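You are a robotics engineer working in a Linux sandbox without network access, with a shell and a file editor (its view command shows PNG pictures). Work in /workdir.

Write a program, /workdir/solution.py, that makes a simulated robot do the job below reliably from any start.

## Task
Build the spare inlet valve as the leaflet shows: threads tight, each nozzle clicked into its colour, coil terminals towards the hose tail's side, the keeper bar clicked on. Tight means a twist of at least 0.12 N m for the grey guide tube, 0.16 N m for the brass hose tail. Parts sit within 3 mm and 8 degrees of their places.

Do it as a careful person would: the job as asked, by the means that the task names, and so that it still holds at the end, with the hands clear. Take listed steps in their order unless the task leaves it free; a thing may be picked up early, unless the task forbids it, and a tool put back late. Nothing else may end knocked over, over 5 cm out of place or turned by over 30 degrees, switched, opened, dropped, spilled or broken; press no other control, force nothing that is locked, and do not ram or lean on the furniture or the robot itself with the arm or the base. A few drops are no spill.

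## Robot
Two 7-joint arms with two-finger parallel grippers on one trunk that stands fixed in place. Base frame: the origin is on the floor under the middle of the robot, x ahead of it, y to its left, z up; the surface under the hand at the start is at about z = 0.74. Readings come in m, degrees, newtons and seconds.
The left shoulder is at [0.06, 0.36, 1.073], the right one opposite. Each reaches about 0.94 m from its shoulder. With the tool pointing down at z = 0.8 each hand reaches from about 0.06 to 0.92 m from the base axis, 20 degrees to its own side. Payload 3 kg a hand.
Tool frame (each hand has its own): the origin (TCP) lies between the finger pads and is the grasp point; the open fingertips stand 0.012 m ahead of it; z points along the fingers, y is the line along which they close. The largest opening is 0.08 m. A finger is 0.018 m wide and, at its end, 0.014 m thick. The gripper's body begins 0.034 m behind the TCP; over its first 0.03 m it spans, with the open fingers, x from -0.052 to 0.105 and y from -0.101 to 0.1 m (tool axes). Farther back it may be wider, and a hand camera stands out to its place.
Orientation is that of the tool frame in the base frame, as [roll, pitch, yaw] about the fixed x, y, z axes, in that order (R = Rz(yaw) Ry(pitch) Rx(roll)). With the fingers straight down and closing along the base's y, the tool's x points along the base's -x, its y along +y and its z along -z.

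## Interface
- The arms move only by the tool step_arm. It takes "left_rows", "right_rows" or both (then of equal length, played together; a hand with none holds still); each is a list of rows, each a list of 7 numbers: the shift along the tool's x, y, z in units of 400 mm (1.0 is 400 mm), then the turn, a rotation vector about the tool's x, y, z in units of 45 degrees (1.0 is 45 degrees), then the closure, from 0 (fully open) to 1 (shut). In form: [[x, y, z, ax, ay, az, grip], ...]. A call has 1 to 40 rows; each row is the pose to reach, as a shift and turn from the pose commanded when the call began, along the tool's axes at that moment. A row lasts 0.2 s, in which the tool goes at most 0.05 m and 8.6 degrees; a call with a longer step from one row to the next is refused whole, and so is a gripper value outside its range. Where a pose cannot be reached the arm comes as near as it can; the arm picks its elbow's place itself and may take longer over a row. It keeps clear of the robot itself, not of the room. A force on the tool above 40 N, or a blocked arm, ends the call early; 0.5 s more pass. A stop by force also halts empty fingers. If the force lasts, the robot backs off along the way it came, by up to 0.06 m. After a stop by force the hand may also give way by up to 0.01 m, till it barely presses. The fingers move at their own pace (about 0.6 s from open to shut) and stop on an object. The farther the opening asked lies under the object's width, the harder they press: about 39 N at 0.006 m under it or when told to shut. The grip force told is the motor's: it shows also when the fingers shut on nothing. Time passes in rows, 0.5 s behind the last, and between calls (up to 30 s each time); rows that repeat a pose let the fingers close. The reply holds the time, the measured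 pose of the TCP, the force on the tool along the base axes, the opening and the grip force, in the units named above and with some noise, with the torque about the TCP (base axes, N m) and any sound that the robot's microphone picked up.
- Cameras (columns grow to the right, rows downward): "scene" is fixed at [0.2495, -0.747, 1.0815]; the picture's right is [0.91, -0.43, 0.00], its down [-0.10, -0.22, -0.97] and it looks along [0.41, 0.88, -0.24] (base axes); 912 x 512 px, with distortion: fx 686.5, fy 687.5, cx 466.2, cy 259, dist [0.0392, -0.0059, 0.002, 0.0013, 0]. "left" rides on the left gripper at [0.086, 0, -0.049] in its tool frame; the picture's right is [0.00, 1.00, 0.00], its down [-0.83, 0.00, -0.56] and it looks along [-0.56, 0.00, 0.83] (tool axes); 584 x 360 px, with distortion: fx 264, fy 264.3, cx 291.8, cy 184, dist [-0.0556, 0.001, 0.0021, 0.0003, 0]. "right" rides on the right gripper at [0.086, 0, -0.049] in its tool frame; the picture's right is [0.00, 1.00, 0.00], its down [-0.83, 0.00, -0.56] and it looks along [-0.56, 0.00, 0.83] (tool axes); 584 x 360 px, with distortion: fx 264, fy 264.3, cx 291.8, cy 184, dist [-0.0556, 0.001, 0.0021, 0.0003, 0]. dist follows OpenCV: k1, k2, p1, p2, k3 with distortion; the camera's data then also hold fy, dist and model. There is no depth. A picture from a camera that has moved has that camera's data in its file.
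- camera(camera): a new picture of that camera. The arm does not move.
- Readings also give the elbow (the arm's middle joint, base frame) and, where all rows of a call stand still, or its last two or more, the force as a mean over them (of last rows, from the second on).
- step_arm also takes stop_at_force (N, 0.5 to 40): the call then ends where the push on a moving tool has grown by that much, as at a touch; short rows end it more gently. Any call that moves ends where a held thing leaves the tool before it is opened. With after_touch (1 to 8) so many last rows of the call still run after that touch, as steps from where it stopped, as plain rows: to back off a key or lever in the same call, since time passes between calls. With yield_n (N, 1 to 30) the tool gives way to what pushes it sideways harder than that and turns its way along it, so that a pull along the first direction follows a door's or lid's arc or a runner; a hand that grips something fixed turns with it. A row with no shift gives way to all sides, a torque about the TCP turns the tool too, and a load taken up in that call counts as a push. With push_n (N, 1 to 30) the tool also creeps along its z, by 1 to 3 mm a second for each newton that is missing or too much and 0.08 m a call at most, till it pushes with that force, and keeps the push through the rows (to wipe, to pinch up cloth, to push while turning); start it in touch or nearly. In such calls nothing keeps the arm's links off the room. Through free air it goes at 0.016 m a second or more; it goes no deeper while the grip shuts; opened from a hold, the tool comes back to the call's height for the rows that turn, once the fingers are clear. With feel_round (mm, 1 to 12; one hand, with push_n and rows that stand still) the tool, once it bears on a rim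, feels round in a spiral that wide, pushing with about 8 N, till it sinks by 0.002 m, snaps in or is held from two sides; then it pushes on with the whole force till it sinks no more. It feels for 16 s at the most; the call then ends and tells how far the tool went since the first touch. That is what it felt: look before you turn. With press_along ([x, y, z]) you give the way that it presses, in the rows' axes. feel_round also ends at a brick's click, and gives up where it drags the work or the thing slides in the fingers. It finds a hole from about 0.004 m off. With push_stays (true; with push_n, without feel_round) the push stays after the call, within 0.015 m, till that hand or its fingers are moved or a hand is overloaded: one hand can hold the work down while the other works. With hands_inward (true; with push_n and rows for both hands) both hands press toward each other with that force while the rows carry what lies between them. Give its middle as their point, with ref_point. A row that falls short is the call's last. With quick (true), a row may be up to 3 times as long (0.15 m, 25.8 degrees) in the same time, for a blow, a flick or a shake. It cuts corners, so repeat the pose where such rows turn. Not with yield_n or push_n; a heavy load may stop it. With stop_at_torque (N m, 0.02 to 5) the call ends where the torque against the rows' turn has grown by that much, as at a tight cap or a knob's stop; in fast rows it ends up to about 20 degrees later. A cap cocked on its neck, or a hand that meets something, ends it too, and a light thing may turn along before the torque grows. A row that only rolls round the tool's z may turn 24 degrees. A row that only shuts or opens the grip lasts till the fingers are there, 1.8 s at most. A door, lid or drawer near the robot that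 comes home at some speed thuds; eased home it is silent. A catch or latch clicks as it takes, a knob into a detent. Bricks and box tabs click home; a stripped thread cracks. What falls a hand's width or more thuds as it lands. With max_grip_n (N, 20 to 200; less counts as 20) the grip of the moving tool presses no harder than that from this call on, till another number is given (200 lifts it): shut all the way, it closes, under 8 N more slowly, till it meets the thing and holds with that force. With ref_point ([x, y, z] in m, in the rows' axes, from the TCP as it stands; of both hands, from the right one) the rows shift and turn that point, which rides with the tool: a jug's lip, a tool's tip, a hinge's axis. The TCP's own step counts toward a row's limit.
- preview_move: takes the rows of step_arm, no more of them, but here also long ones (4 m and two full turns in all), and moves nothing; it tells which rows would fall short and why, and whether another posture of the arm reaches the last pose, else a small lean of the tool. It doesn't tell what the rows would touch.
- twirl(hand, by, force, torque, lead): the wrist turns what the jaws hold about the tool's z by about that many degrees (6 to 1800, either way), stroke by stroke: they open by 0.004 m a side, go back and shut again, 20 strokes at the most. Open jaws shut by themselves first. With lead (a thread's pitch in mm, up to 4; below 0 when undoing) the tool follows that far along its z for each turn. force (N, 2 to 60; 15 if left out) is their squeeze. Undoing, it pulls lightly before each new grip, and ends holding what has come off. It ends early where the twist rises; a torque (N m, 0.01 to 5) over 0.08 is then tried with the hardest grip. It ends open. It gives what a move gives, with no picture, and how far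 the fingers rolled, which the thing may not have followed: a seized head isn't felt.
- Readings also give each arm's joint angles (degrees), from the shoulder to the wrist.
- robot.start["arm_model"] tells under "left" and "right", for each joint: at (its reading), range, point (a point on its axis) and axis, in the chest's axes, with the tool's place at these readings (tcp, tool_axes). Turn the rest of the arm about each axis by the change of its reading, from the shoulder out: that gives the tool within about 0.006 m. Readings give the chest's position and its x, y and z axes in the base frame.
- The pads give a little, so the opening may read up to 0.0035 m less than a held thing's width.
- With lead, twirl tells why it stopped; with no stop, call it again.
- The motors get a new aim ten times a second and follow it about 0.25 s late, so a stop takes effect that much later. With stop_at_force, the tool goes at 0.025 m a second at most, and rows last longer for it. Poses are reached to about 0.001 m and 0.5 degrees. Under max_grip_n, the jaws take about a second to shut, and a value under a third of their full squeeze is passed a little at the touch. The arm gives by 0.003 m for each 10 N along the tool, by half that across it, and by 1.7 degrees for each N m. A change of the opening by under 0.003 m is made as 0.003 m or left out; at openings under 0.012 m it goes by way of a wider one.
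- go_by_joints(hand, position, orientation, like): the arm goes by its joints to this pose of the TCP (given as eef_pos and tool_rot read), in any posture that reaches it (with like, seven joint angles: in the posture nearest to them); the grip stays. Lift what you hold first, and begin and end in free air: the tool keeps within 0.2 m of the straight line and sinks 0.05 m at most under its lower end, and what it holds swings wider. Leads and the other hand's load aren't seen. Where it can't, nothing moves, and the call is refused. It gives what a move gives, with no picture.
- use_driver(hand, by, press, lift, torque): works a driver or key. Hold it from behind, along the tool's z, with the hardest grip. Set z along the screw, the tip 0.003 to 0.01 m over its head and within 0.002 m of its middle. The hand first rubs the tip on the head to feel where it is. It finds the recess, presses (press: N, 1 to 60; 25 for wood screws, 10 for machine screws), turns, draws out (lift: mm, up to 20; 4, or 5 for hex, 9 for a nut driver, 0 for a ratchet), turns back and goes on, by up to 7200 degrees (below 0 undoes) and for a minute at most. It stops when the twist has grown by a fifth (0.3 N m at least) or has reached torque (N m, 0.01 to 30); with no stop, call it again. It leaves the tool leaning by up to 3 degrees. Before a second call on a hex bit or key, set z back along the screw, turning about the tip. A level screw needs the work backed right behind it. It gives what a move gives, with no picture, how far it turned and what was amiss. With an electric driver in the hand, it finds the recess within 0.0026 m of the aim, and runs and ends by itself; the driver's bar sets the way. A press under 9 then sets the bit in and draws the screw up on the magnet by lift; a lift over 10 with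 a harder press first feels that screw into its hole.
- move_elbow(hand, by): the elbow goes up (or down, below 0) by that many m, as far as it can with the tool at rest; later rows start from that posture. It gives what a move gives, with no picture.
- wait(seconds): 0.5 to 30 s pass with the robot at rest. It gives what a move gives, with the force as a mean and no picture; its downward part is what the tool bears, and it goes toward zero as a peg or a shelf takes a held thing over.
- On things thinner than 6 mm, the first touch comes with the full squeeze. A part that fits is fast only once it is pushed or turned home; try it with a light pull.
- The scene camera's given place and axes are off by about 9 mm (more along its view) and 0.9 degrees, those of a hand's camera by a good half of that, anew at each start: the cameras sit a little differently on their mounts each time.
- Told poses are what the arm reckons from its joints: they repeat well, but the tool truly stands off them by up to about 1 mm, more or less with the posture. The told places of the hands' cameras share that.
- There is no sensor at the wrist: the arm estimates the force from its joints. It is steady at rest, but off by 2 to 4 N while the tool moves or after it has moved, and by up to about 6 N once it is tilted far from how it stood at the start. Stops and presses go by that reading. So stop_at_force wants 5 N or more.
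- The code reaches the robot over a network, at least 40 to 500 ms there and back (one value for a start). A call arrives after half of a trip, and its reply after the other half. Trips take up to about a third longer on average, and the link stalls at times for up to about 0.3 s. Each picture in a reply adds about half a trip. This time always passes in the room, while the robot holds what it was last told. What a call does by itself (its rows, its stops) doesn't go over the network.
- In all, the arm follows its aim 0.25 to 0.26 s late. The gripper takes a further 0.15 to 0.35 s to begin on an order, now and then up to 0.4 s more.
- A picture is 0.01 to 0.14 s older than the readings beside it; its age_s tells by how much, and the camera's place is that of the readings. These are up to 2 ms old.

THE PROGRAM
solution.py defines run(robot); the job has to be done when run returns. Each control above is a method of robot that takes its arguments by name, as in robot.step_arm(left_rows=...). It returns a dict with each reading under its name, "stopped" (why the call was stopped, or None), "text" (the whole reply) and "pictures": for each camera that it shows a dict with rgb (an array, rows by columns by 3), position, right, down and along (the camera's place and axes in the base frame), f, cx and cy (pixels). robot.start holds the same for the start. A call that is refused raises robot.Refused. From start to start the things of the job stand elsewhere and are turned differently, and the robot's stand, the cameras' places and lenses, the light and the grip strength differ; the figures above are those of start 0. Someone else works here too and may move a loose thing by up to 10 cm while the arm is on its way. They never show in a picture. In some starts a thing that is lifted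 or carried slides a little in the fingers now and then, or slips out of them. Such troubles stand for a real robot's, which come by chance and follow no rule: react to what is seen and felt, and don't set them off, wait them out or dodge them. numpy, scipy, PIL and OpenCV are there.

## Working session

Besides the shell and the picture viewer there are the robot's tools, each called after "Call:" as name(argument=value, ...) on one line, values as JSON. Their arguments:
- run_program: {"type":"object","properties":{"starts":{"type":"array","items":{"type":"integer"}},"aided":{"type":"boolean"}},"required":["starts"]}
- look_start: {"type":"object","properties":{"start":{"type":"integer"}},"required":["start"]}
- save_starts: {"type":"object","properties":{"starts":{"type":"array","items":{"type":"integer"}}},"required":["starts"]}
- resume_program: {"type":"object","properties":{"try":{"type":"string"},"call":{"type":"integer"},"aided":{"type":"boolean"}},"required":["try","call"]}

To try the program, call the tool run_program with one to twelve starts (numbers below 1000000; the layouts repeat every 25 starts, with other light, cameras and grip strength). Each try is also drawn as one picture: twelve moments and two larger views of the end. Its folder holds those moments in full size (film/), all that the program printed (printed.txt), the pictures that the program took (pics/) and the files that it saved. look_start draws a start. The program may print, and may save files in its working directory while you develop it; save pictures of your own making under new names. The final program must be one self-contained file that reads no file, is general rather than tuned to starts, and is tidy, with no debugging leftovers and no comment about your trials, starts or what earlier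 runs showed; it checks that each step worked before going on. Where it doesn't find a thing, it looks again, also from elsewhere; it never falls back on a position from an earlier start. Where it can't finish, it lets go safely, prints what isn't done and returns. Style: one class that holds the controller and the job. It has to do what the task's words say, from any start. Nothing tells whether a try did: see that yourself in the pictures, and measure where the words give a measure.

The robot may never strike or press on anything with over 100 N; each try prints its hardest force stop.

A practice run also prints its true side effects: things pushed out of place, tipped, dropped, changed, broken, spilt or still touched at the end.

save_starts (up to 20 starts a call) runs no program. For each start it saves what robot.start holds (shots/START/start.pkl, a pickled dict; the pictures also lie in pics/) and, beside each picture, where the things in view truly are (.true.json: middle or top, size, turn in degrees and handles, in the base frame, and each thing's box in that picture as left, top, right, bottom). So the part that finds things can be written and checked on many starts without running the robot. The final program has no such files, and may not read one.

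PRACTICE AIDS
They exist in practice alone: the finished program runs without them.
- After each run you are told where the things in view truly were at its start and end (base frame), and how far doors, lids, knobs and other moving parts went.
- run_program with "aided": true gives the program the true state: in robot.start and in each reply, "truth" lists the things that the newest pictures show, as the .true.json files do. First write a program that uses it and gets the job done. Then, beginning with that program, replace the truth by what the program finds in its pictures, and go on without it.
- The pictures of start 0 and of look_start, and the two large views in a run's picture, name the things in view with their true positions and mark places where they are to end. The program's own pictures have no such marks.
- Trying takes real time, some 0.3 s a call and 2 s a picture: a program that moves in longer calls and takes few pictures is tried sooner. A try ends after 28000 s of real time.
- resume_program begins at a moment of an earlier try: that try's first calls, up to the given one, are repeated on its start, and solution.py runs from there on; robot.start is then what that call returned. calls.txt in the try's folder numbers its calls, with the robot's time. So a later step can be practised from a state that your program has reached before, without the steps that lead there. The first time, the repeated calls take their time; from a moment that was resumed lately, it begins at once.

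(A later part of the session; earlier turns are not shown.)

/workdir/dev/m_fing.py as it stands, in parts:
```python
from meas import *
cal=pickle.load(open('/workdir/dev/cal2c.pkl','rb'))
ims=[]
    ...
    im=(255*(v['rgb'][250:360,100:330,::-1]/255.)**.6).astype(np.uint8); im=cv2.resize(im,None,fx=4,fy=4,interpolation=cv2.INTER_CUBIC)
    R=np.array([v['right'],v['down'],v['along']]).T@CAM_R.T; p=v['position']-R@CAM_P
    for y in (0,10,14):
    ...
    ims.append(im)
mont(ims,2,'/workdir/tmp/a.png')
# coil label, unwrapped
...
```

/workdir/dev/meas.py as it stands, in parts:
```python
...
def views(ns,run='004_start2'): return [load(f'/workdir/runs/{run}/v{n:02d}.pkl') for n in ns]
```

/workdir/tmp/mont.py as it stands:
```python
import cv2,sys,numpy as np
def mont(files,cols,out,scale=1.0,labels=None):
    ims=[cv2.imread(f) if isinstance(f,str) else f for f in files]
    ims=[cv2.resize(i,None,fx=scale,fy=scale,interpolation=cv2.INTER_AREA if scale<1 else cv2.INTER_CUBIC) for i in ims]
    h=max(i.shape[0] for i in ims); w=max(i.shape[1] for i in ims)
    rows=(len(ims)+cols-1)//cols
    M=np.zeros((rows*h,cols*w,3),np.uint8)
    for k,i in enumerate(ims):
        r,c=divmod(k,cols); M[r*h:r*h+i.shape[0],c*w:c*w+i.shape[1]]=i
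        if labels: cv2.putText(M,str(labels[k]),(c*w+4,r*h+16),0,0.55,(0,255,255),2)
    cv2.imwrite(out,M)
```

```bash
cd /workdir && cat > dev/p1.py <<'E'
"""Builds the spare inlet valve with two arms and their hand cameras.

Lengths are in millimetres, angles in degrees, and poses are 4 x 4 matrices in the base frame.
A part's own frame has its origin under its foot and z along its axis as it sits in the valve.
The valve's frame has its origin on the mat under the middle of the seats and x towards the inlet.
"""
import itertools
from types import SimpleNamespace as Record

import cv2
import numpy as np
from numpy.linalg import inv, norm
from scipy.optimize import least_squares
from scipy.spatial.transform import Rotation

X, Y, Z = np.eye(3)
SIDE = {"left": 1, "right": -1}
OTHER = {"left": "right", "right": "left"}


# ---------------------------------------------------------------- poses

def shift(x=0.0, y=0.0, z=0.0):
    pose = np.eye(4)
    pose[:3, 3] = x, y, z
    return pose


def turn(axis, degrees=1.0):
    pose = np.eye(4)
    pose[:3, :3] = cv2.Rodrigues(np.radians(degrees) * np.asarray(axis, float))[0]
    return pose


def carry(pose, points):
    return np.asarray(points) @ pose[:3, :3].T + pose[:3, 3]


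def nudged(pose, step):
    """The pose after a shift (step[:3]) and a turn about its origin (step[3:]), in outer axes."""
    result = turn(step[3:]) @ pose
    result[:3, 3] = pose[:3, 3] + step[:3]
    return result


def offset(start, end):
    """The step that nudges start to end."""
    spin = Rotation.from_matrix(end[:3, :3] @ start[:3, :3].T).as_rotvec(degrees=True)
    return np.r_[end[:3, 3] - start[:3, 3], spin]


def bearing(vector):
    return np.degrees(np.arctan2(vector[1], vector[0]))


def angle(a, b):
    return np.degrees(np.arctan2(norm(np.cross(a, b)), np.dot(a, b)))


def wrapped(degrees):
    return (degrees + 180) % 360 - 180


DOWN = turn(Y, 180)


# ---------------------------------------------------------------- shapes

RED, ORANGE, YELLOW, GREEN, BLUE, GREY, STEEL, PALE, MAT, BLACK = (1 << bit for bit in range(10))
RING = np.array([[np.cos(a), np.sin(a), 0] for a in np.linspace(0, 2 * np.pi, 24, endpoint=False)])


def block(xs, ys, zs, colour=0):
    low, high = np.sort([xs, ys, zs]).T.astype(float)
    corners = np.array(list(itertools.product(xs, ys, zs)), float)
    return Record(low=low, high=high, radius=0, corners=corners, colour=colour)


def cylinder(radius, zs, colour=0, at=(0, 0), bore=0, floor=-np.inf):
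    solid = block((at[0] - radius, at[0] + radius), (at[1] - radius, at[1] + radius), zs, colour)
    solid.radius, solid.at, solid.bore, solid.floor = radius, np.array(at, float), bore, floor
    solid.corners = np.vstack([radius * RING + [*at, z] for z in zs])
    return solid


ROW = (78, 26, -26, -78)
PORT_X, INLET_X = -40, 52
BODY = [block((-15.5, 15.5), (-92.3, 92.3), (0, 22)),
        cylinder(14.5, (0, 20.7), at=(INLET_X, 0)),
        cylinder(12.9, (20.7, 35.1), at=(INLET_X, 0), bore=10.1, floor=21.6)] + [
    solid for y in ROW for solid in (
        cylinder(13.8, (22, 35.1), at=(0, y), bore=10.4, floor=27.8),
        cylinder(2.9, (27.8, 27.9), at=(0, y)),
        cylinder(7.6, (0, 12.4), at=(PORT_X, y)),
        cylinder(8.6, (12.4, 22), at=(PORT_X, y)),
        cylinder(6.3, (22, 34), at=(PORT_X, y), bore=4.4, floor=22))]
BOARD = block((-164, 102), (-307, 307), (-11, 0))
MAT_MIDDLE, MAT_HALF = np.array([-31, 0]), np.array([131, 305])


def pads(opening):
    return [block((-9, 9), (side * opening / 2, side * (opening / 2 + 9)), (-6, 9.3)) for side in (1, -1)]


def fingers(opening):
    return [block((-10, 10), (side * opening / 2, side * (opening / 2 + thick)), zs)
            for side in (1, -1) for thick, zs in ((14, (-2, 12)), (19, (-14, -2)), (27, (-40, -14)))]


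def outline(shape, eye):
    """Points on the edges of a shape as seen from the eye, and the way each edge runs there."""
    points, ways = [], []
    for solid in shape:
        size = solid.high - solid.low
        if solid.radius:
            rims = [(solid.radius, solid.low[2]), (solid.radius, solid.high[2])]
            if solid.bore:
                rims.append((solid.bore, solid.high[2]))
                if solid.floor < solid.low[2]:
                    rims.append((solid.bore, solid.low[2]))
            for radius, z in rims:
                points.append(radius * RING + [*solid.at, z])
                ways.append(np.cross(Z, RING))
            towards = eye[:2] - solid.at
            spread = np.degrees(np.arccos(min(solid.radius / norm(towards), 1)))
            lines = [(turn(Z, bearing(towards) + side * spread)[:3, 0] * solid.radius
                      + [*solid.at, solid.low[2]], 2) for side in (1, -1)]
        else:
            lines = [(corner, k) for corner in solid.corners for k in range(3) if corner[k] == solid.low[k]]
        for start, k in lines:
            count = int(np.clip(size[k] / 2, 0, 16))
            way = np.eye(3)[k]
            points.append(start + np.outer((np.arange(count) + 1) / (count + 1), way * size[k]))
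            ways.append(np.tile(way, (count, 1)))
    return np.vstack(points), np.vstack(ways)


def screened(shape, eye, points, slack=0.15):
    """Which of the points the shape hides from the eye."""
    sight = points - eye + 1e-9

    def between(k, low, high):
        a, b = (low - eye[k]) / sight[:, k], (high - eye[k]) / sight[:, k]
        return np.minimum(a, b), np.maximum(a, b)

    def within(radius, at):
        start = eye[:2] - at
        a, b = (sight[:, :2] ** 2).sum(1), sight[:, :2] @ start
        root = np.sqrt(np.maximum(b * b - a * (start @ start - radius ** 2), 0))
        return (-b - root) / a, (-b + root) / a

    def common(*spans):
        return np.max([span[0] for span in spans], 0), np.min([span[1] for span in spans], 0)

    hidden = np.zeros(len(points), bool)
    for solid in shape:
        if solid.radius:
            spans = [within(solid.radius - slack, solid.at), between(2, solid.low[2], solid.high[2] - slack)]
        else:
            spans = [between(k, solid.low[k] + slack, solid.high[k] - slack) for k in range(3)]
        enter, leave = np.clip(common(*spans), 0, 1)
        hit = leave > enter + 1e-5
        if solid.radius and solid.bore:
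            hollow = common(within(solid.bore + slack, solid.at),
                            between(2, solid.floor - slack, solid.high[2] + 1))
            hit &= (hollow[0] > enter) | (hollow[1] < leave)
        hidden |= hit
    return hidden


# ---------------------------------------------------------------- pictures

def camera_pose(picture):
    pose = shift(*1000 * np.asarray(picture["position"]))
    axes = np.transpose([picture["right"], picture["down"], picture["along"]])
    pose[:3, :3] = Rotation.from_matrix(axes).as_matrix()
    return pose


def straightened(picture):
    """The picture without its distortion, and its camera matrix."""
    lens = np.array([[picture["f"], 0, picture["cx"]], [0, picture["fy"], picture["cy"]], [0, 0, 1]])
    maps = cv2.initUndistortRectifyMap(lens, np.asarray(picture["dist"]), None, lens,
                                       picture["rgb"].shape[1::-1], cv2.CV_32FC1)
    rgb = np.asarray(picture["rgb"], np.float32)
    return cv2.remap(rgb, *maps, cv2.INTER_CUBIC, borderMode=cv2.BORDER_REPLICATE), lens


def table_colour(rgb):
    pixels = rgb[:250].reshape(-1, 3)
    low, high = np.percentile(pixels.sum(1), (85, 98))
    return pixels[(pixels.sum(1) >= low) & (pixels.sum(1) <= high)].mean(0)


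def tones(rgb, white):
    smooth = cv2.GaussianBlur(rgb, (0, 0), 0.7) / white.astype(np.float32)
    red, green, blue = np.log(np.maximum(smooth, 0) + 0.04).transpose(2, 0, 1)
    return red - green, blue - green, smooth.max(2)


def colour_bits(rgb, white):
    warm, cool, light = tones(rgb, white)
    tests = {MAT: (warm < -0.11) & (warm > -0.45) & (cool < 0.06) & (cool > -0.25) & (light < 0.6)}
    return sum(test * np.uint16(colour) for colour, test in tests.items())


def eye_of(view):
    return view.tool @ view.mount


def projection(view):
    return view.lens @ inv(eye_of(view))[:3]


def project(view, points):
    matrix = projection(view)
    image = np.asarray(points) @ matrix[:, :3].T + matrix[:, 3]
    return image[..., :2] / np.maximum(image[..., 2:], 5)


def on_plane(view, pixels, height):
    """Where the sight lines through the pixels meet a level plane."""
    eye = eye_of(view)
    sight = np.c_[pixels, np.ones(len(pixels))] @ (eye[:3, :3] @ inv(view.lens)).T
    return eye[:3, 3] + sight * (height - eye[2, 3]) / np.minimum(sight[:, 2:], -0.05)


def paint(canvas, view, shape, pose, value, grow=0):
    for solid in shape:
        hull = cv2.convexHull(np.int32(np.round(project(view, carry(pose, solid.corners)))))
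        cv2.fillConvexPoly(canvas, hull, value)
        if grow:
            cv2.polylines(canvas, [hull], True, value, 2 * grow)


def open_pixels(view, things=(), grow=2):
    """The pixels that show neither the fingers nor any of the things."""
    clear = np.ones(view.rgb.shape[:2], np.uint8)
    for shape, pose in [(fingers(view.opening), view.tool), *things]:
        paint(clear, view, shape, pose, 0, grow)
    return clear


def edge_offsets(view, pixels, normals, reach):
    """How far along each normal the nearest clear edge lies, and how clear it is."""
    steps = np.arange(-reach - 1, reach + 1.01, 0.25)
    profile = 0
    for aside in (-0.7, 0, 0.7):
        spots = (pixels + aside * normals[:, ::-1] * [1, -1])[:, None] + steps[:, None] * normals[:, None]
        profile = profile + cv2.remap(view.smooth, np.float32(spots), None, cv2.INTER_CUBIC) / 3
    slope, steps = norm(profile[:, 4:] - profile[:, :-4], axis=2), steps[3:-3]
    before, here, after = slope[:, :-2], slope[:, 1:-1], slope[:, 2:]
    merit = ((here >= before) & (here > after)) * here * np.exp(-0.8 * (steps / reach) ** 2)
    best = np.arange(len(pixels)), merit.argmax(1)
    bend = np.minimum(before[best] - 2 * here[best] + after[best], -1e-6)
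    found = steps[best[1]] + np.clip(0.125 * (before[best] - after[best]) / bend, -0.25, 0.25)
    return found, (merit[best] > 0) * np.clip((here[best] - 3) / 10, 0, 1)


def edge_terms(view, shape, pose, screens, reach):
    """A shape's visible edge points, with the pull that the picture has on each.

    Returns the points, the pixels that each moves per millimetre, its offset and its weight.
    """
    eye = eye_of(view)
    points, ways = outline(shape, carry(inv(pose), eye[:3, 3]))
    points, ways = carry(pose, points), ways @ pose[:3, :3].T
    pixels = project(view, points)
    keep = ((pixels > 6) & (pixels < np.subtract(view.rgb.shape[1::-1], 7))).all(1)
    for screen, at in [(shape, pose), *screens]:
        keep[keep] = ~screened(screen, carry(inv(at), eye[:3, 3]), carry(inv(at), points[keep]))
    points, ways, pixels = points[keep], ways[keep], pixels[keep]
    if not len(points):
        return points, points, np.zeros(0), np.zeros(0)
    normals = (project(view, points + 0.1 * ways) - pixels)[:, ::-1] * [1, -1]
    normals /= norm(normals, axis=1, keepdims=True) + 1e-12
    pulls = np.transpose([((project(view, points + 0.01 * axis) - pixels) * normals).sum(1) * 100
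                          for axis in np.eye(3)])
    offsets, weights = edge_offsets(view, pixels, normals, reach)
    return points, pulls, offsets, weights / (1 + (offsets / (0.3 * reach)) ** 2)


def levers(points, pulls, origin):
    """Pixels per step of nudged() for points that turn about the origin."""
    return np.c_[pulls, np.radians(np.cross(points - origin, pulls))]


def rough_board(views, height):
    """The valve's frame from the smallest rectangle round the mat."""
    spots = []
    for view in views:
        mat = cv2.morphologyEx(np.uint8(view.bits & MAT > 0) & open_pixels(view, grow=10),
                               cv2.MORPH_OPEN, np.ones((7, 7)))
        contours = [c[:, 0] for c in cv2.findContours(mat, cv2.RETR_EXTERNAL, cv2.CHAIN_APPROX_NONE)[0]]
        if contours:
            spots.append(on_plane(view, max(contours, key=cv2.contourArea), height)[:, :2])
    if not spots:
        return None
    middle, size, yaw = cv2.minAreaRect(np.float32(np.vstack(spots)))
    if abs(min(size) - 2 * MAT_HALF[0]) > 60 or abs(max(size) - 2 * MAT_HALF[1]) > 90:
        return None
    yaw = (yaw + 90 * (size[0] > size[1]) + 90) % 180 - 90
    return shift(*middle, height) @ turn(Z, yaw) @ shift(*-MAT_MIDDLE)


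def calibrate_on_mat(views, board):
    """Moves one camera's mount until the mat's border is a true rectangle in all of its views."""
    mount, told = views[0].mount, views[0].mount.copy()

    def beyond(view, pixels, frame):
        spots = carry(inv(frame), on_plane(view, pixels, frame[2, 3]))[:, :2]
        return (abs(spots - MAT_MIDDLE) - MAT_HALF).max(1)

    borders = []
    for view in views:
        mat = cv2.morphologyEx(np.uint8(view.bits & MAT > 0), cv2.MORPH_OPEN, np.ones((3, 3)))
        contours = cv2.findContours(mat, cv2.RETR_EXTERNAL, cv2.CHAIN_APPROX_NONE)[0]
        pixels = np.vstack([c[::3, 0] for c in contours if len(c) > 150] or [np.zeros((0, 2), int)])
        clear = cv2.erode(open_pixels(view, grow=14), np.ones((5, 5)), borderValue=0)
        borders.append(pixels[(clear[pixels[:, 1], pixels[:, 0]] > 0) & (abs(beyond(view, pixels, board)) < 30)])

    def placed(values):
        mount[:] = nudged(told, values[:6])
        return nudged(board, np.r_[values[6:8], 0, 0, 0, values[8]])

    def misfit(values):
        frame = placed(values)
        return np.concatenate([beyond(view, pixels, frame) for view, pixels in zip(views, borders)]
                              + [values[:6] / [10, 10, 10, 1, 1, 1]])

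    values = np.zeros(9)
    for scale in (8, 2, 0.7):
        values = least_squares(misfit, values, loss="cauchy", f_scale=scale).x
    return placed(values)


def calibrate_on_body(views, body, reaches=(4, 3, 2, 2, 1.5, 1.5)):
    """Refines one camera's mount and the body's pose on the edges of the body and the finger pads."""
    mount = views[0].mount
    damping = np.diag([0.5] * 3 + [5] * 3 + [0.5] * 3 + [1e9, 1e9, 5])
    for reach in reaches:
        slopes, offsets, weights = [], [], []
        for view in views:
            jaws = [(fingers(view.opening), view.tool)]
            for shape, pose, screens in ((BODY, body, jaws), (pads(view.opening), view.tool, [])):
                points, pulls, found, trust = edge_terms(view, shape, pose, screens, reach)
                own = -levers(carry(inv(view.tool), points), pulls @ view.tool[:3, :3], mount[:3, 3])
                slopes.append(np.c_[own, levers(points, pulls, body[:3, 3]) * (shape is BODY)])
                offsets.append(found)
                weights.append(trust * (1 if shape is BODY else 0.3))
        slopes, offsets, weights = np.vstack(slopes), np.concatenate(offsets), np.concatenate(weights)
        step = np.linalg.solve(slopes.T @ (slopes * weights[:, None]) + damping, slopes.T @ (weights * offsets))
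        mount[:] = nudged(mount, step[:6])
        body = nudged(body, step[6:])
    return body, weights.mean()
E
cat > dev/data.py <<'E'
import sys,glob,pickle,time; sys.path[:0]=['/workdir/dev','/workdir/tmp']
from mont import mont
import numpy as np,cv2
STARTS=[0,1,27,3,4,5,6,7,8,9,10,11]
def load(S,k):
    raw=[pickle.load(open(f,'rb')) for f in sorted(glob.glob(f'/workdir/runs/008_start{k}/v*.pkl'))]
    V=[];M={};W={};told={};T={}
    for p in raw:
        h=p['hand']; tool=S.shift(*p['tcp']*1e3); tool[:3,:3]=p['R']; cam=S.camera_pose(p); rgb,lens=S.straightened(p)
        if h not in M: M[h]=S.inv(tool)@cam; told[h]=M[h].copy(); W[h]=S.table_colour(rgb)
        tool[:3,:3]=cam[:3,:3]@told[h][:3,:3].T
        V.append(S.Record(hand=h,tool=tool,mount=M[h],lens=lens,rgb=rgb,smooth=cv2.GaussianBlur(rgb,(0,0),.5),bits=S.colour_bits(rgb,W[h]),opening=p['w']*1e3,white=W[h]))
        for t in p['truth']: T[(t['name'],tuple(t['centre']))]=t
    return V,M,told,list(T.values())
def draw(S,v,things,z=2,screens=()):
    im=cv2.resize(np.uint8(np.clip(255*(np.maximum(v.rgb[...,::-1],0)/v.white[::-1]*.85)**.8,0,255)),None,fx=z,fy=z,interpolation=cv2.INTER_CUBIC)
    for sh,P in things:
        pts=S.edge_terms(v,sh,P,screens,2)[0]
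        for a in (S.project(v,pts)*z+(z-1)/2).round().astype(int): im[a[1]:a[1]+1+(z>1),a[0]:a[0]+1+(z>1)]=(255,0,255)
    return im
E
cat > dev/t_cal.py <<'E'
from data import *
import p1 as S
np.set_printoptions(precision=2,suppress=True,linewidth=200)
out={}
for k in STARTS:
    V,M,told,T=load(S,k); t=time.time()
    B=S.rough_board(V[:8],751); 
    if B is None: print(k,'no board'); continue
    o={}
    for h in M:
        vs=[v for v in V if v.hand==h]
        b=S.calibrate_on_mat(vs,B); m1=S.offset(told[h],M[h])
        b2,q=S.calibrate_on_body(vs[3:],b)
        print(k,h[0],'board',b[:2,3],round(S.bearing(b[:,0]),2),'body',b2[:3,3],round(S.bearing(b2[:,0]),2),'q %.2f'%q,m1,S.offset(told[h],M[h]))
        o[h]=(M[h].copy(),b,b2)
    out[k]=o
pickle.dump(out,open('/workdir/dev/cals.pkl','wb')); print(time.time()-t)
E
python3 dev/t_cal.py
```

```text
0 l board [708.64  59.27] 0.23 body [708.05  59.79 752.09] -0.02 q 0.47 [-4.79 -0.47  4.82  0.05 -0.61 -0.28] [-6.34 -0.11  5.24  0.   -0.38 -0.04]
0 r board [709.26  60.05] -0.19 body [708.34  59.42 752.19] -0.04 q 0.52 [ 9.89  0.41 -2.8  -0.79 -0.46  0.57] [ 8.69 -0.07 -2.46 -0.8  -0.31  0.38]
1 l board [759.71 -42.61] 0.3 body [758.76 -39.85 751.68] 0.41 q 0.48 [-0.16 -3.25 -0.75 -0.04  0.03  0.11] [-1.92 -2.7   0.23  0.08  0.37 -0.03]
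1 r board [760.06 -39.59] -0.3 body [758.82 -39.68 752.44] -0.01 q 0.48 [-0.77  0.8  -4.62 -0.38 -0.68  0.59] [-1.73  0.18 -4.04 -0.33 -0.5   0.28]
27 l board [658.59 -41.19] 0.15 body [657.78 -40.05 751.96] -0.17 q 0.53 [  9.98  -6.   -15.75   0.07  -0.29  -0.38] [  7.7   -5.49 -15.28  -0.03   0.04  -0.06]
27 r board [658.54 -39.75] -0.17 body [658.14 -39.8  752.01] 0.15 q 0.45 [-3.7  -2.56  9.16 -0.44 -0.64  0.08] [-6.11 -3.32  9.64 -0.42 -0.27 -0.34]
3 l board [657.71 110.02] 0.21 body [657.47 110.77 751.79] 0.11 q 0.47 [ 9.54 -2.32 -1.13 -0.1  -0.46 -0.24] [ 7.54 -2.79 -1.56 -0.23 -0.   -0.13]
3 r board [658.76 109.61] -0.25 body [657.68 109.75 751.91] 0.08 q 0.47 [ 9.11 -2.72  2.52 -0.37 -0.48  0.14] [ 7.53 -3.12  2.79 -0.33 -0.21 -0.25]
4 l board [657.48 -41.68] 0.21 body [657.74 -41.07 751.5 ] 0.42 q 0.30 [ 9.03  4.64 -5.67  0.14 -0.33 -0.15] [ 6.62  4.52 -5.15  0.27 -0.2  -0.27]
4 r board [657.25 -39.08] -0.07 body [657.09 -39.43 751.7 ] -0.33 q 0.47 [ 0.36 -5.51  6.19 -0.54 -0.62 -0.53] [-3.11 -5.31  5.91 -0.65  0.01 -0.34]
5 l board [760.05   9.32] 0.43 body [758.58   9.97 753.03] -0.09 q 0.44 [ 3.32 -1.57  1.29 -0.25  0.27 -0.77] [ 2.3  -0.14  1.63 -0.29  0.41 -0.19]
5 r board [759.57  10.46] -0.22 body [758.26   9.57 751.79] -0.14 q 0.57 [-1.27  2.99  0.04  0.05 -0.07  0.98] [-2.39  2.06  0.91 -0.06  0.14  0.85]
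6 l board [709.06  58.17] 0.32 body [708.49  59.21 751.52] -0.2 q 0.44 [11.27 -4.84 -2.08  0.15 -1.2  -0.26] [10.42 -4.23 -1.79  0.   -0.81  0.24]
6 r board [707.82  61.51] 0.01 body [707.6   61.2  750.25] 0.41 q 0.26 [ 4.96  4.2  -2.17 -0.45 -0.87  0.3 ] [ 2.82  3.81 -1.64 -0.3  -0.61 -0.  ]
7 l board [708.6   59.66] 0.23 body [707.65  60.15 752.05] 0.26 q 0.51 [ 0.5  -1.88  3.79  0.2  -0.17 -0.11] [-1.52 -1.46  4.55  0.23  0.07 -0.16]
7 r board [708.41  61.82] -0.03 body [708.53  60.78 750.5 ] 0.09 q 0.31 [ 9.02  1.74  0.6   0.19 -0.55 -0.39] [ 5.23  1.47  0.83  0.34  0.02 -0.39]
8 l board [657.76 108.6 ] 0.08 body [657.79 109.61 751.6 ] -0.22 q 0.45 [ 5.41 -1.17 -3.21 -0.68 -0.48 -0.38] [ 4.17 -0.77 -2.54 -0.81 -0.19 -0.1 ]
8 r board [658.25 110.05] -0.02 body [657.48 110.31 752.  ] 0.11 q 0.45 [  9.72   0.92 -10.11  -0.16  -0.48  -0.24] [  7.28   1.02 -10.02  -0.1   -0.01  -0.4 ]
9 l board [707.57 -42.35] -0.02 body [707.34 -42.03 751.09] -0.42 q 0.27 [ 7.82 -0.65 -4.78 -0.61 -0.9  -0.13] [ 5.87  0.07 -4.52 -0.67 -0.78  0.24]
9 r board [708.98 -39.65] 0.07 body [708.55 -39.79 751.64] 0.08 q 0.45 [ 4.22 -0.7  -5.72  0.21 -0.59  0.09] [ 0.03 -0.95 -5.77  0.17  0.06  0.15]
10 l board [659.27 110.24] 0.17 body [659.1  109.97 752.46] -0.04 q 0.44 [-2.83  0.25 -0.28  0.24 -0.52 -0.11] [-4.62  0.42  0.13  0.12 -0.24  0.11]
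10 r board [658.7  110.08] -0.1 body [657.69 109.96 752.24] 0.03 q 0.43 [ 3.63 -0.95 -9.68  0.16 -0.81  0.17] [ 1.98 -1.04 -9.22  0.14 -0.44  0.02]
11 l board [759.34   9.07] 0.46 body [758.08  10.43 752.82] 0.29 q 0.45 [ 3.9  -1.33 -3.06  0.16 -0.61 -0.21] [ 3.75 -1.17 -2.57  0.11 -0.7  -0.06]
11 r board [759.35  11.9 ] -0.4 body [758.21  11.02 751.97] 0.09 q 0.37 [-0.86  2.23  2.66  0.12 -0.41  0.74] [-2.54  0.99  3.33  0.12 -0.12  0.3 ]
1.0332396030426025
```

```bash
cd /workdir && python3 - <<'E'
import re
s=open('dev/p1.py').read()
s=s.replace('''        return np.concatenate([beyond(view, pixels, frame) for view, pixels in zip(views, borders)]
                              + [values[:6] / [10, 10, 10, 1, 1, 1]])

    values = np.zeros(9)
    for scale in (8, 2, 0.7):''','''        misses = [beyond(view, pixels, frame) / grain + values[9]
                  for view, pixels, grain in zip(views, borders, grains)]
        return np.concatenate(misses + [values[:6] / [10, 10, 10, 1, 1, 1]])

    values = np.zeros(10)
    for scale in (8, 2, 0.7):''')
s=s.replace('''    def placed(values):
        mount[:] = nudged(told''','''    grains = [abs(beyond(view, pixels + [1, 0], board) - beyond(view, pixels, board)
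                  + 1j * (beyond(view, pixels + [0, 1], board) - beyond(view, pixels, board))) + 0.1
              for view, pixels in zip(views, borders)]

    def placed(values):
        mount[:] = nudged(told''')
s=s.replace('''    return placed(values)

''','''    if DBG: print(values[9])
    return placed(values)

''').replace("X, Y, Z = np.eye(3)","DBG=0\nX, Y, Z = np.eye(3)")
s=s.replace("reaches=(4, 3, 2, 2, 1.5, 1.5)):\n    \"\"\"Refines one","reaches=(6, 5, 4, 3, 3, 2, 2, 2, 1.5, 1.5, 1.5)):\n    \"\"\"Refines one")
open('dev/p1.py','w').write(s)
E
sed -i 's/^out={}/out={}; S.DBG=0/' dev/t_cal.py; python3 dev/t_cal.py
```

```text
0 l board [708.97  60.62] -0.04 body [707.95  59.82 752.22] -0.0 q 0.48 [-6.79 -0.19  6.45 -0.02 -0.39 -0.05] [-6.51 -0.02  5.24  0.03 -0.36 -0.05]
0 r board [709.37  58.09] -0.05 body [708.32  59.41 752.18] -0.03 q 0.52 [ 8.29  0.27 -1.24 -0.7  -0.36  0.4 ] [ 8.61 -0.05 -2.48 -0.79 -0.29  0.37]
1 l board [758.93 -39.75] -0.01 body [758.68 -39.7  751.76] 0.4 q 0.50 [-2.05 -2.77  1.33 -0.12  0.23  0.3 ] [-1.95 -2.72  0.29  0.07  0.37 -0.04]
1 r board [759.57 -41.81] 0.01 body [758.72 -39.71 752.55] 0.01 q 0.49 [-3.57  0.09 -1.9  -0.31 -0.36  0.26] [-1.93  0.2  -3.95 -0.32 -0.47  0.28]
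27 l board [659.51 -38.55] -0.02 body [657.77 -40.02 752.04] -0.16 q 0.54 [  6.5   -5.94 -13.67  -0.07   0.03  -0.21] [  7.6   -5.46 -15.26  -0.02   0.04  -0.06]
27 r board [659.47 -41.67] -0.0 body [658.14 -39.76 751.49] 0.25 q 0.51 [-6.29 -3.09 11.06 -0.38 -0.36 -0.13] [-6.38 -3.33 10.59 -0.36 -0.29 -0.41]
3 l board [658.45 111.01] 0.14 body [657.47 110.68 751.74] 0.07 q 0.55 [ 6.36 -2.85  0.13 -0.26 -0.02 -0.2 ] [ 6.97 -2.79 -1.15 -0.24  0.08 -0.11]
3 r board [658.8  108.44] -0.08 body [657.49 109.63 751.96] 0.18 q 0.50 [ 7.82 -2.62  3.8  -0.29 -0.29 -0.06] [ 7.03 -3.1   2.5  -0.23 -0.06 -0.36]
4 l board [658.85 -38.6 ] -0.01 body [657.84 -39.73 752.  ] 0.07 q 0.45 [ 3.01  3.16 -4.09 -0.37  0.24  0.04] [ 3.01  3.56 -5.53 -0.3   0.35  0.04]
4 r board [658.1  -40.42] -0.05 body [657.15 -39.5  752.16] -0.17 q 0.55 [-3.07 -5.17  7.38 -0.42 -0.21 -0.52] [-3.53 -4.9   6.13 -0.43 -0.02 -0.44]
5 l board [759.36  11.57] 0.03 body [758.42  10.06 751.88] -0.15 q 0.48 [ 1.19 -0.44  4.25 -0.3   0.42 -0.35] [ 2.02 -0.09  2.95 -0.29  0.47 -0.18]
5 r board [759.04   8.44] 0.01 body [758.25   9.52 751.72] -0.16 q 0.57 [-3.19  2.29  1.96  0.07  0.14  0.75] [-2.43  2.03  1.   -0.07  0.15  0.87]
6 l board [709.23  60.09] 0.05 body [708.25  59.31 751.95] -0.27 q 0.50 [ 9.82 -4.69 -0.35  0.06 -1.03 -0.03] [10.47 -4.12 -1.68  0.05 -0.86  0.28]
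6 r board [708.98  58.35] -0.03 body [707.88  59.99 752.6 ] 0.21 q 0.42 [-1.55  4.44 -0.35 -0.29 -0.3   0.46] [-2.17  3.98 -1.86 -0.29 -0.14  0.24]
7 l board [708.79  61.09] 0.07 body [707.54  60.24 752.08] 0.36 q 0.53 [-2.08 -1.37  5.53  0.18  0.12  0.06] [-1.62 -1.2   4.55  0.35  0.08 -0.22]
7 r board [709.6   58.56] -0.11 body [708.33  59.71 752.12] -0.05 q 0.46 [ 2.48  0.97  2.82  0.25 -0.04 -0.33] [ 2.22  0.06  1.57  0.1   0.15 -0.43]
8 l board [658.78 110.02] -0.07 body [657.62 109.54 751.73] -0.14 q 0.51 [ 2.59 -0.84 -1.26 -0.71 -0.12 -0.26] [ 3.63 -0.39 -2.54 -0.65 -0.09 -0.14]
8 r board [658.61 109.01] -0.02 body [657.52 110.09 752.33] 0.1 q 0.50 [ 7.61  1.91 -8.96  0.03 -0.11 -0.22] [  6.41   1.11 -10.41  -0.05   0.2   -0.41]
9 l board [708.8  -39.07] -0.08 body [707.96 -40.35 751.96] -0.12 q 0.41 [ 0.1  -0.84 -2.74 -0.8  -0.23 -0.22] [ 0.12 -0.53 -4.14 -0.79 -0.08 -0.09]
9 r board [709.49 -41.1 ] -0.0 body [708.52 -40.04 752.02] 0.04 q 0.55 [-1.09 -0.74 -4.13  0.26 -0.03  0.21] [-1.12 -1.26 -5.97  0.15  0.24  0.16]
10 l board [660.17 111.45] -0.0 body [659.07 109.94 752.57] -0.04 q 0.45 [-4.99  0.05  1.65  0.12 -0.25  0.02] [-4.87  0.5   0.08  0.14 -0.18  0.11]
10 r board [658.83 108.75] -0.04 body [657.71 109.72 752.37] 0.06 q 0.48 [ 1.42 -0.64 -8.58  0.22 -0.35  0.13] [ 0.91 -0.9  -9.64  0.23 -0.16 -0.02]
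11 l board [758.6   11.64] 0.13 body [757.86  10.4  751.71] 0.14 q 0.50 [ 2.06 -0.9  -0.46  0.06 -0.48  0.09] [ 3.5  -1.32 -1.21  0.03 -0.64  0.01]
11 r board [758.78   8.99] -0.06 body [758.05  10.45 752.08] 0.03 q 0.42 [-3.6   1.08  4.82  0.11 -0.07  0.45] [-3.31  0.51  3.48 -0.01  0.04  0.37]
1.525040864944458
```

```bash
cd /workdir && sed -i 's/MAT_MIDDLE, MAT_HALF = np.array(\[-31, 0\]), np.array(\[131, 305\])/MAT_MIDDLE, MAT_HALF = np.array([-30, 0]), np.array([131, 306.3])/' dev/p1.py && cat >> dev/data.py <<'E'
def dims(S,items,names,reach=2):
    "items: (view,shape,pose,screens); names: per-solid group name -> prints corrections"
    rows={};off=[];W=[];n=0
    for v,sh,P,scr in items:
        pts,pl,o,w=S.edge_terms(v,sh,P,scr,reach); q=S.carry(S.inv(P),pts); pl=pl@P[:3,:3]
        def add(key,m,d):
            if m.any(): rows.setdefault(key,[]).append((n+np.nonzero(m)[0],(pl[m]*(d[m] if d.ndim>1 else d)).sum(1)))
        for s,nm in zip(sh,names):
            if nm is None: continue
            ins=((q>s.low-1e-4)&(q<s.high+1e-4)).all(1)
            if s.radius:
                d=np.c_[q[:,:2]-s.at,0*q[:,0]]; r=S.norm(d,axis=1); d/=r[:,None]+1e-9
                a=ins&(abs(r-s.radius)<1e-4); b=ins&(abs(r-s.bore)<1e-4)
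                add((nm,'r',s.radius),a,d); add((nm,'bore',s.bore),b,d)
                add((nm,'z0',s.low[2]),(a|b)&(abs(q[:,2]-s.low[2])<1e-4),S.Z); add((nm,'z1',s.high[2]),(a|b)&(abs(q[:,2]-s.high[2])<1e-4),S.Z)
            else:
                for k in range(3):
                    for e in (s.low,s.high):
                        if k==1: add((nm,'|y|',round(abs(e[k])-(v.opening/2 if nm=='pad' else 0),1)),ins&(abs(q[:,k]-e[k])<1e-4),np.eye(3)[k]*np.sign(e[k]))
                        else: add((nm,'xyz'[k],e[k]),ins&(abs(q[:,k]-e[k])<1e-4),np.eye(3)[k])
        off.append(o);W.append(w);n+=len(o)
    off=np.concatenate(off);W=np.concatenate(W);J=np.zeros((n,len(rows)))
    for c,l in enumerate(rows.values()):
        for i,x in l: J[i,c]+=x
    d=np.linalg.solve(J.T@(J*W[:,None])+np.eye(len(rows)),J.T@(W*off))
    print('  '.join(f'{k[0]}.{k[1]} {k[2]:.1f}{x:+.2f}(q{W[J[:,c]!=0].mean():.2f})' for c,(k,x) in enumerate(zip(rows,d))))
E
cat > dev/t_dim.py <<'E'
from data import *
import p1 as S
C=pickle.load(open('/workdir/dev/cals.pkl','rb')); I=[];P=[];ims=[]
for k in STARTS[:8]:
    V,M,told,T=load(S,k)
    for h in M: M[h][:]=C[k][h][0]
    for v in V[8:]:
        I.append((v,S.BODY,C[k][v.hand][2],[(S.fingers(80),v.tool)])); P.append((v,S.pads(v.opening),v.tool,[]))
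    if k in(3,5): ims+=[draw(S,V[11],[(S.BODY,C[k]['right'][2]),(S.pads(80),V[11].tool)],3)[:, 250:1550]]
dims(S,I,['blk','ifoot','inlet']+['seat','dot','pfoot','collar','port']*4); dims(S,P,['pad']*2)
mont(ims[:1],1,'/workdir/tmp/a.png')
E
python3 dev/t_dim.py
```

```text
blk.x -15.5-0.18(q0.33)  blk.x 15.5+0.07(q0.34)  blk.|y| 92.3+0.03(q0.22)  blk.z 0.0+0.79(q0.40)  blk.z 22.0-0.83(q0.38)  ifoot.r 14.5+0.05(q0.70)  ifoot.z0 0.0-0.06(q0.44)  ifoot.z1 20.7+0.08(q0.83)  inlet.r 12.9+0.03(q0.44)  inlet.bore 10.1-0.06(q0.80)  inlet.z0 20.7-0.92(q0.21)  inlet.z1 35.1+0.07(q0.65)  seat.r 13.8-0.05(q0.49)  seat.bore 10.4+0.02(q0.80)  seat.z0 22.0+0.53(q0.48)  seat.z1 35.1+0.12(q0.66)  dot.r 2.9-0.09(q0.80)  dot.z0 27.8+0.04(q0.80)  dot.z1 27.9-0.03(q0.80)  pfoot.r 7.6+0.04(q0.70)  pfoot.z0 0.0+0.11(q0.77)  collar.r 8.6+0.12(q0.44)  collar.z0 12.4+0.13(q0.59)  collar.z1 22.0+0.24(q0.43)  port.r 6.3+0.05(q0.65)  port.bore 4.4-0.09(q0.77)  port.z0 22.0+0.19(q0.57)  port.z1 34.0-0.05(q0.79)
pad.x -9.0+0.07(q0.48)  pad.x 9.0+0.12(q0.27)  pad.|y| 0.0+0.00(q0.24)  pad.|y| 9.0-0.05(q0.61)  pad.z -6.0-0.03(q0.41)  pad.z 9.3-0.08(q0.21)
```

View /workdir/tmp/a.png

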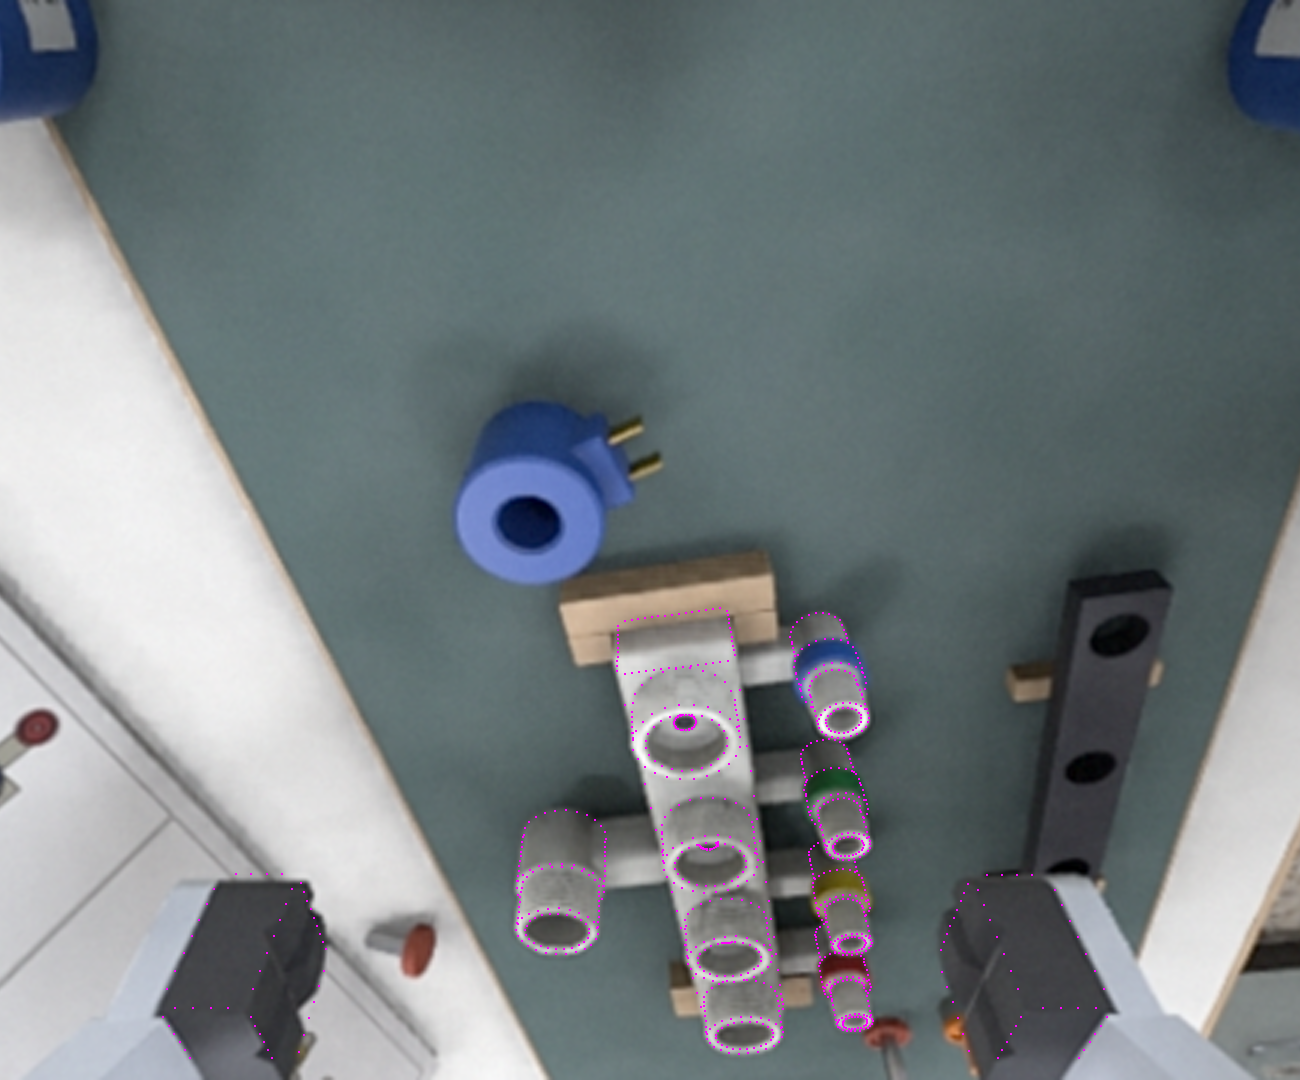

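```bash
cd /workdir && sed -i 's/(-6, 9.3)) for side/(-5, 9.4)) for side/; s/block((-15.5, 15.5), (-92.3, 92.3), (0, 22))/block((-15.6, 15.6), (-92.3, 92.3), (0.8, 21.2))/; s/cylinder(13.8, (22, 35.1)/cylinder(13.8, (22.5, 35.2)/; s/cylinder(2.9, (27.8/cylinder(2.8, (27.8/; s/cylinder(8.6, (12.4, 22)/cylinder(8.7, (12.5, 22.2)/; s/cylinder(6.3, (22, 34), at=(PORT_X, y), bore=4.4/cylinder(6.3, (22.2, 34), at=(PORT_X, y), bore=4.3/; s/cylinder(7.6, (0, 12.4)/cylinder(7.6, (0, 12.5)/' dev/p1.py && python3 dev/t_cal.py | cut -c1-95 | head -12 && cat > dev/t_col.py <<'E'
from data import *
import p1 as S
C=pickle.load(open('/workdir/dev/cals.pkl','rb')); D={}
for k in STARTS:
    V,M,told,T=load(S,k)
    for h in M: M[h][:]=C[k][h][0]
    for v in V:
        B=C[k][v.hand][2]; to=np.stack(S.tones(v.rgb,v.white),-1); op=S.open_pixels(v,[(S.BODY,B)],4)
        def take(n,sh,P,e=3,op=op):
            if (S.carry(S.inv(S.eye_of(v)),P[:3,3]))[2]<60 or S.norm(S.eye_of(v)[:3,3]-P[:3,3])>380: return
            m=np.zeros(op.shape,np.uint8); S.paint(m,v,sh,P,1); m=cv2.erode(m,np.ones((e,e)))&op
            D.setdefault(n,[]).append(to[m>0])
        for t in T:
            c=np.array(t['centre'])*1e3; n=t['name']
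            if 'nozzle' in n: take(n[:5]+'noz',[S.cylinder(3.5,(-3,3))],S.shift(*c),1)
            elif t['tilt']==0:
                P=S.shift(c[0],c[1],t['foot_top_z'][0]*1e3)
                if 'tube' in n: take('tube',[S.cylinder(17,(0,15)),S.cylinder(6,(15,56))],P)
                if 'plung' in n: take('disc',[S.cylinder(9.5,(0,4.5))],P,op=op&S.open_pixels(v,[([S.cylinder(4,(4,27))],P)],1)); take('stem',[S.cylinder(4,(12,27))],P)
                if 'strai' in n: take('strainer',[S.cylinder(9.5,(9,12)),S.cylinder(4,(12,28))],P)
                if 'coil' in n: take('coil',[S.cylinder(10,(20,30))],P)
            elif 'tube' in n: take('tubelie',[S.cylinder(3,(-3,3))],S.shift(*c),1)
        take('mat',[S.block((-85,-60),(-90,90),(0,.1))],B); take('bar',[S.block((-122,-108),(-15,15),(16,16.1))],B)
        take('rack',[S.block((-120,30),(-270,-260),(14,14.1))],B); take('table',[S.block((-190,-175),(-250,250),(-11,-10.9)),S.block((115,150),(-250,250),(-11,-10.9))],B)
        o2=S.open_pixels(v)
        take('bodytop',[S.block((-12,12),(-90,90),(21,21.1))],B,op=o2)
for n,l in D.items():
    a=np.concatenate(l); print('%-9s'%n,len(a),*[np.percentile(a[:,i],[3,15,50,85,97]).round(2) for i in range(3)])
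im=np.full((800,1100,3),255,np.uint8); rng=np.random.default_rng(0)
cols=dict(tube=(150,110,110),tubelie=(255,0,255),disc=(60,60,150),stem=(0,0,0),strainer=(0,140,255),coil=(140,30,0),mat=(70,90,50),bar=(90,90,90),rack=(110,160,200),table=(200,200,200),bodytop=(200,230,200))
cols.update({'red fnoz':(0,0,255),'yellonoz':(0,220,220),'greennoz':(0,200,0),'blue noz':(255,160,0)})
for n,l in D.items():
    a=np.concatenate(l); a=a[rng.integers(0,len(a),2500)]
    for p in a: cv2.circle(im,(int(450+p[0]*330),int(330-p[1]*270)),1,cols[n],-1)
for x in np.arange(-1,2,.5): cv2.line(im,(int(450+x*330),0),(int(450+x*330),800),(220,220,220)); cv2.line(im,(0,int(330+x*270)),(1100,int(330+x*270)),(220,220,220))
cv2.imwrite('/workdir/tmp/a.png',im)
E
python3 dev/t_col.py
```

```text
0 l board [707.86  59.46] -0.03 body [707.94  59.81 751.27] 0.0 q 0.51 [-6.17  0.21  6.35  0.06
0 r board [708.37  59.36] -0.05 body [708.3   59.4  751.25] -0.03 q 0.54 [ 8.35  0.3  -1.17 -0.
1 l board [757.91 -41.02] -0.01 body [758.63 -39.73 750.76] 0.36 q 0.52 [-1.99 -2.72  1.31 -0.1
1 r board [758.54 -40.62] 0.02 body [758.72 -39.68 751.59] -0.01 q 0.50 [-3.32 -0.03 -1.98 -0.3
27 l board [658.49 -39.84] -0.03 body [657.8  -40.03 751.2 ] -0.15 q 0.53 [  6.71  -5.96 -13.65
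27 r board [658.46 -40.41] 0.01 body [658.13 -39.75 750.63] 0.22 q 0.52 [-5.94 -3.16 11.18 -0.3
3 l board [657.18 110.21] 0.15 body [657.53 110.66 751.21] 0.03 q 0.53 [ 7.3  -2.83 -0.05 -0.22
3 r board [657.8  109.72] -0.08 body [657.63 109.6  751.04] 0.12 q 0.50 [ 7.81 -2.61  3.82 -0.2
4 l board [657.85 -39.89] -0.01 body [657.85 -39.75 751.05] 0.1 q 0.47 [ 3.02  3.16 -4.07 -0.37
4 r board [657.05 -39.14] -0.04 body [657.15 -39.49 751.71] -0.17 q 0.54 [-2.67 -5.13  7.42 -0.
5 l board [758.35  10.28] 0.03 body [758.4   10.06 750.94] -0.14 q 0.50 [ 1.28 -0.39  4.25 -0.2
5 r board [758.03   9.67] 0.03 body [758.24   9.51 750.76] -0.16 q 0.57 [-3.05  2.29  2.1   0.0
disc      30063 [0.3  0.52 0.61 0.67 0.73] [-0.25 -0.19 -0.15 -0.11 -0.06] [0.21 0.33 0.48 0.58 0.65]
stem      25210 [-0.1  -0.05 -0.01  0.05  0.25] [-0.08 -0.04 -0.    0.05  0.07] [0.23 0.29 0.43 0.7  1.15]
strainer  19107 [0.36 0.48 0.58 0.68 0.78] [-1.36 -1.06 -0.66 -0.4  -0.23] [0.37 0.47 0.63 0.82 1.  ]
tube      83088 [-0.08 -0.06 -0.04 -0.03 -0.01] [0.03 0.06 0.09 0.1  0.11] [0.17 0.28 0.49 0.65 0.74]
coil      125615 [-0.55 -0.41 -0.3  -0.2  -0.1 ] [0.36 0.48 0.57 0.74 0.88] [0.05 0.17 0.52 0.71 0.82]
red fnoz  2227 [0.52 0.78 0.93 1.07 1.42] [-0.05 -0.02  0.01  0.03  0.05] [0.26 0.44 0.73 0.89 0.99]
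tubelie   4813 [-0.06 -0.05 -0.04 -0.03 -0.01] [0.04 0.08 0.09 0.1  0.11] [0.07 0.4  0.61 0.72 0.78]
mat       559322 [-0.2  -0.19 -0.17 -0.15 -0.14] [-0.03 -0.01  0.    0.02  0.03] [0.23 0.29 0.36 0.41 0.44]
bar       53032 [-0.05 -0.03 -0.02  0.    0.02] [0.04 0.06 0.09 0.1  0.12] [0.16 0.23 0.29 0.37 0.45]
rack      43178 [0.13 0.15 0.17 0.18 0.26] [-0.37 -0.24 -0.21 -0.18 -0.15] [0.2  0.51 0.74 0.84 0.94]
table     1217736 [-0.21 -0.01  0.    0.01  0.03] [-0.03 -0.02 -0.    0.    0.48] [0.38 0.65 0.85 0.98 1.08]
bodytop   526274 [-0.02 -0.01 -0.    0.01  0.02] [-0.06 -0.04 -0.02 -0.01  0.  ] [0.35 0.51 0.7  0.89 1.03]
yellonoz  2243 [0.1  0.12 0.13 0.16 0.2 ] [-1.62 -1.15 -0.97 -0.82 -0.61] [0.36 0.55 0.87 1.07 1.17]
greennoz  1968 [-0.84 -0.72 -0.66 -0.57 -0.41] [-0.59 -0.47 -0.42 -0.37 -0.24] [0.24 0.41 0.6  0.74 0.81]
blue noz  305 [-0.52 -0.46 -0.41 -0.34 -0.25] [0.49 0.57 0.61 0.64 0.68] [0.46 0.57 0.8  0.96 1.03]
```

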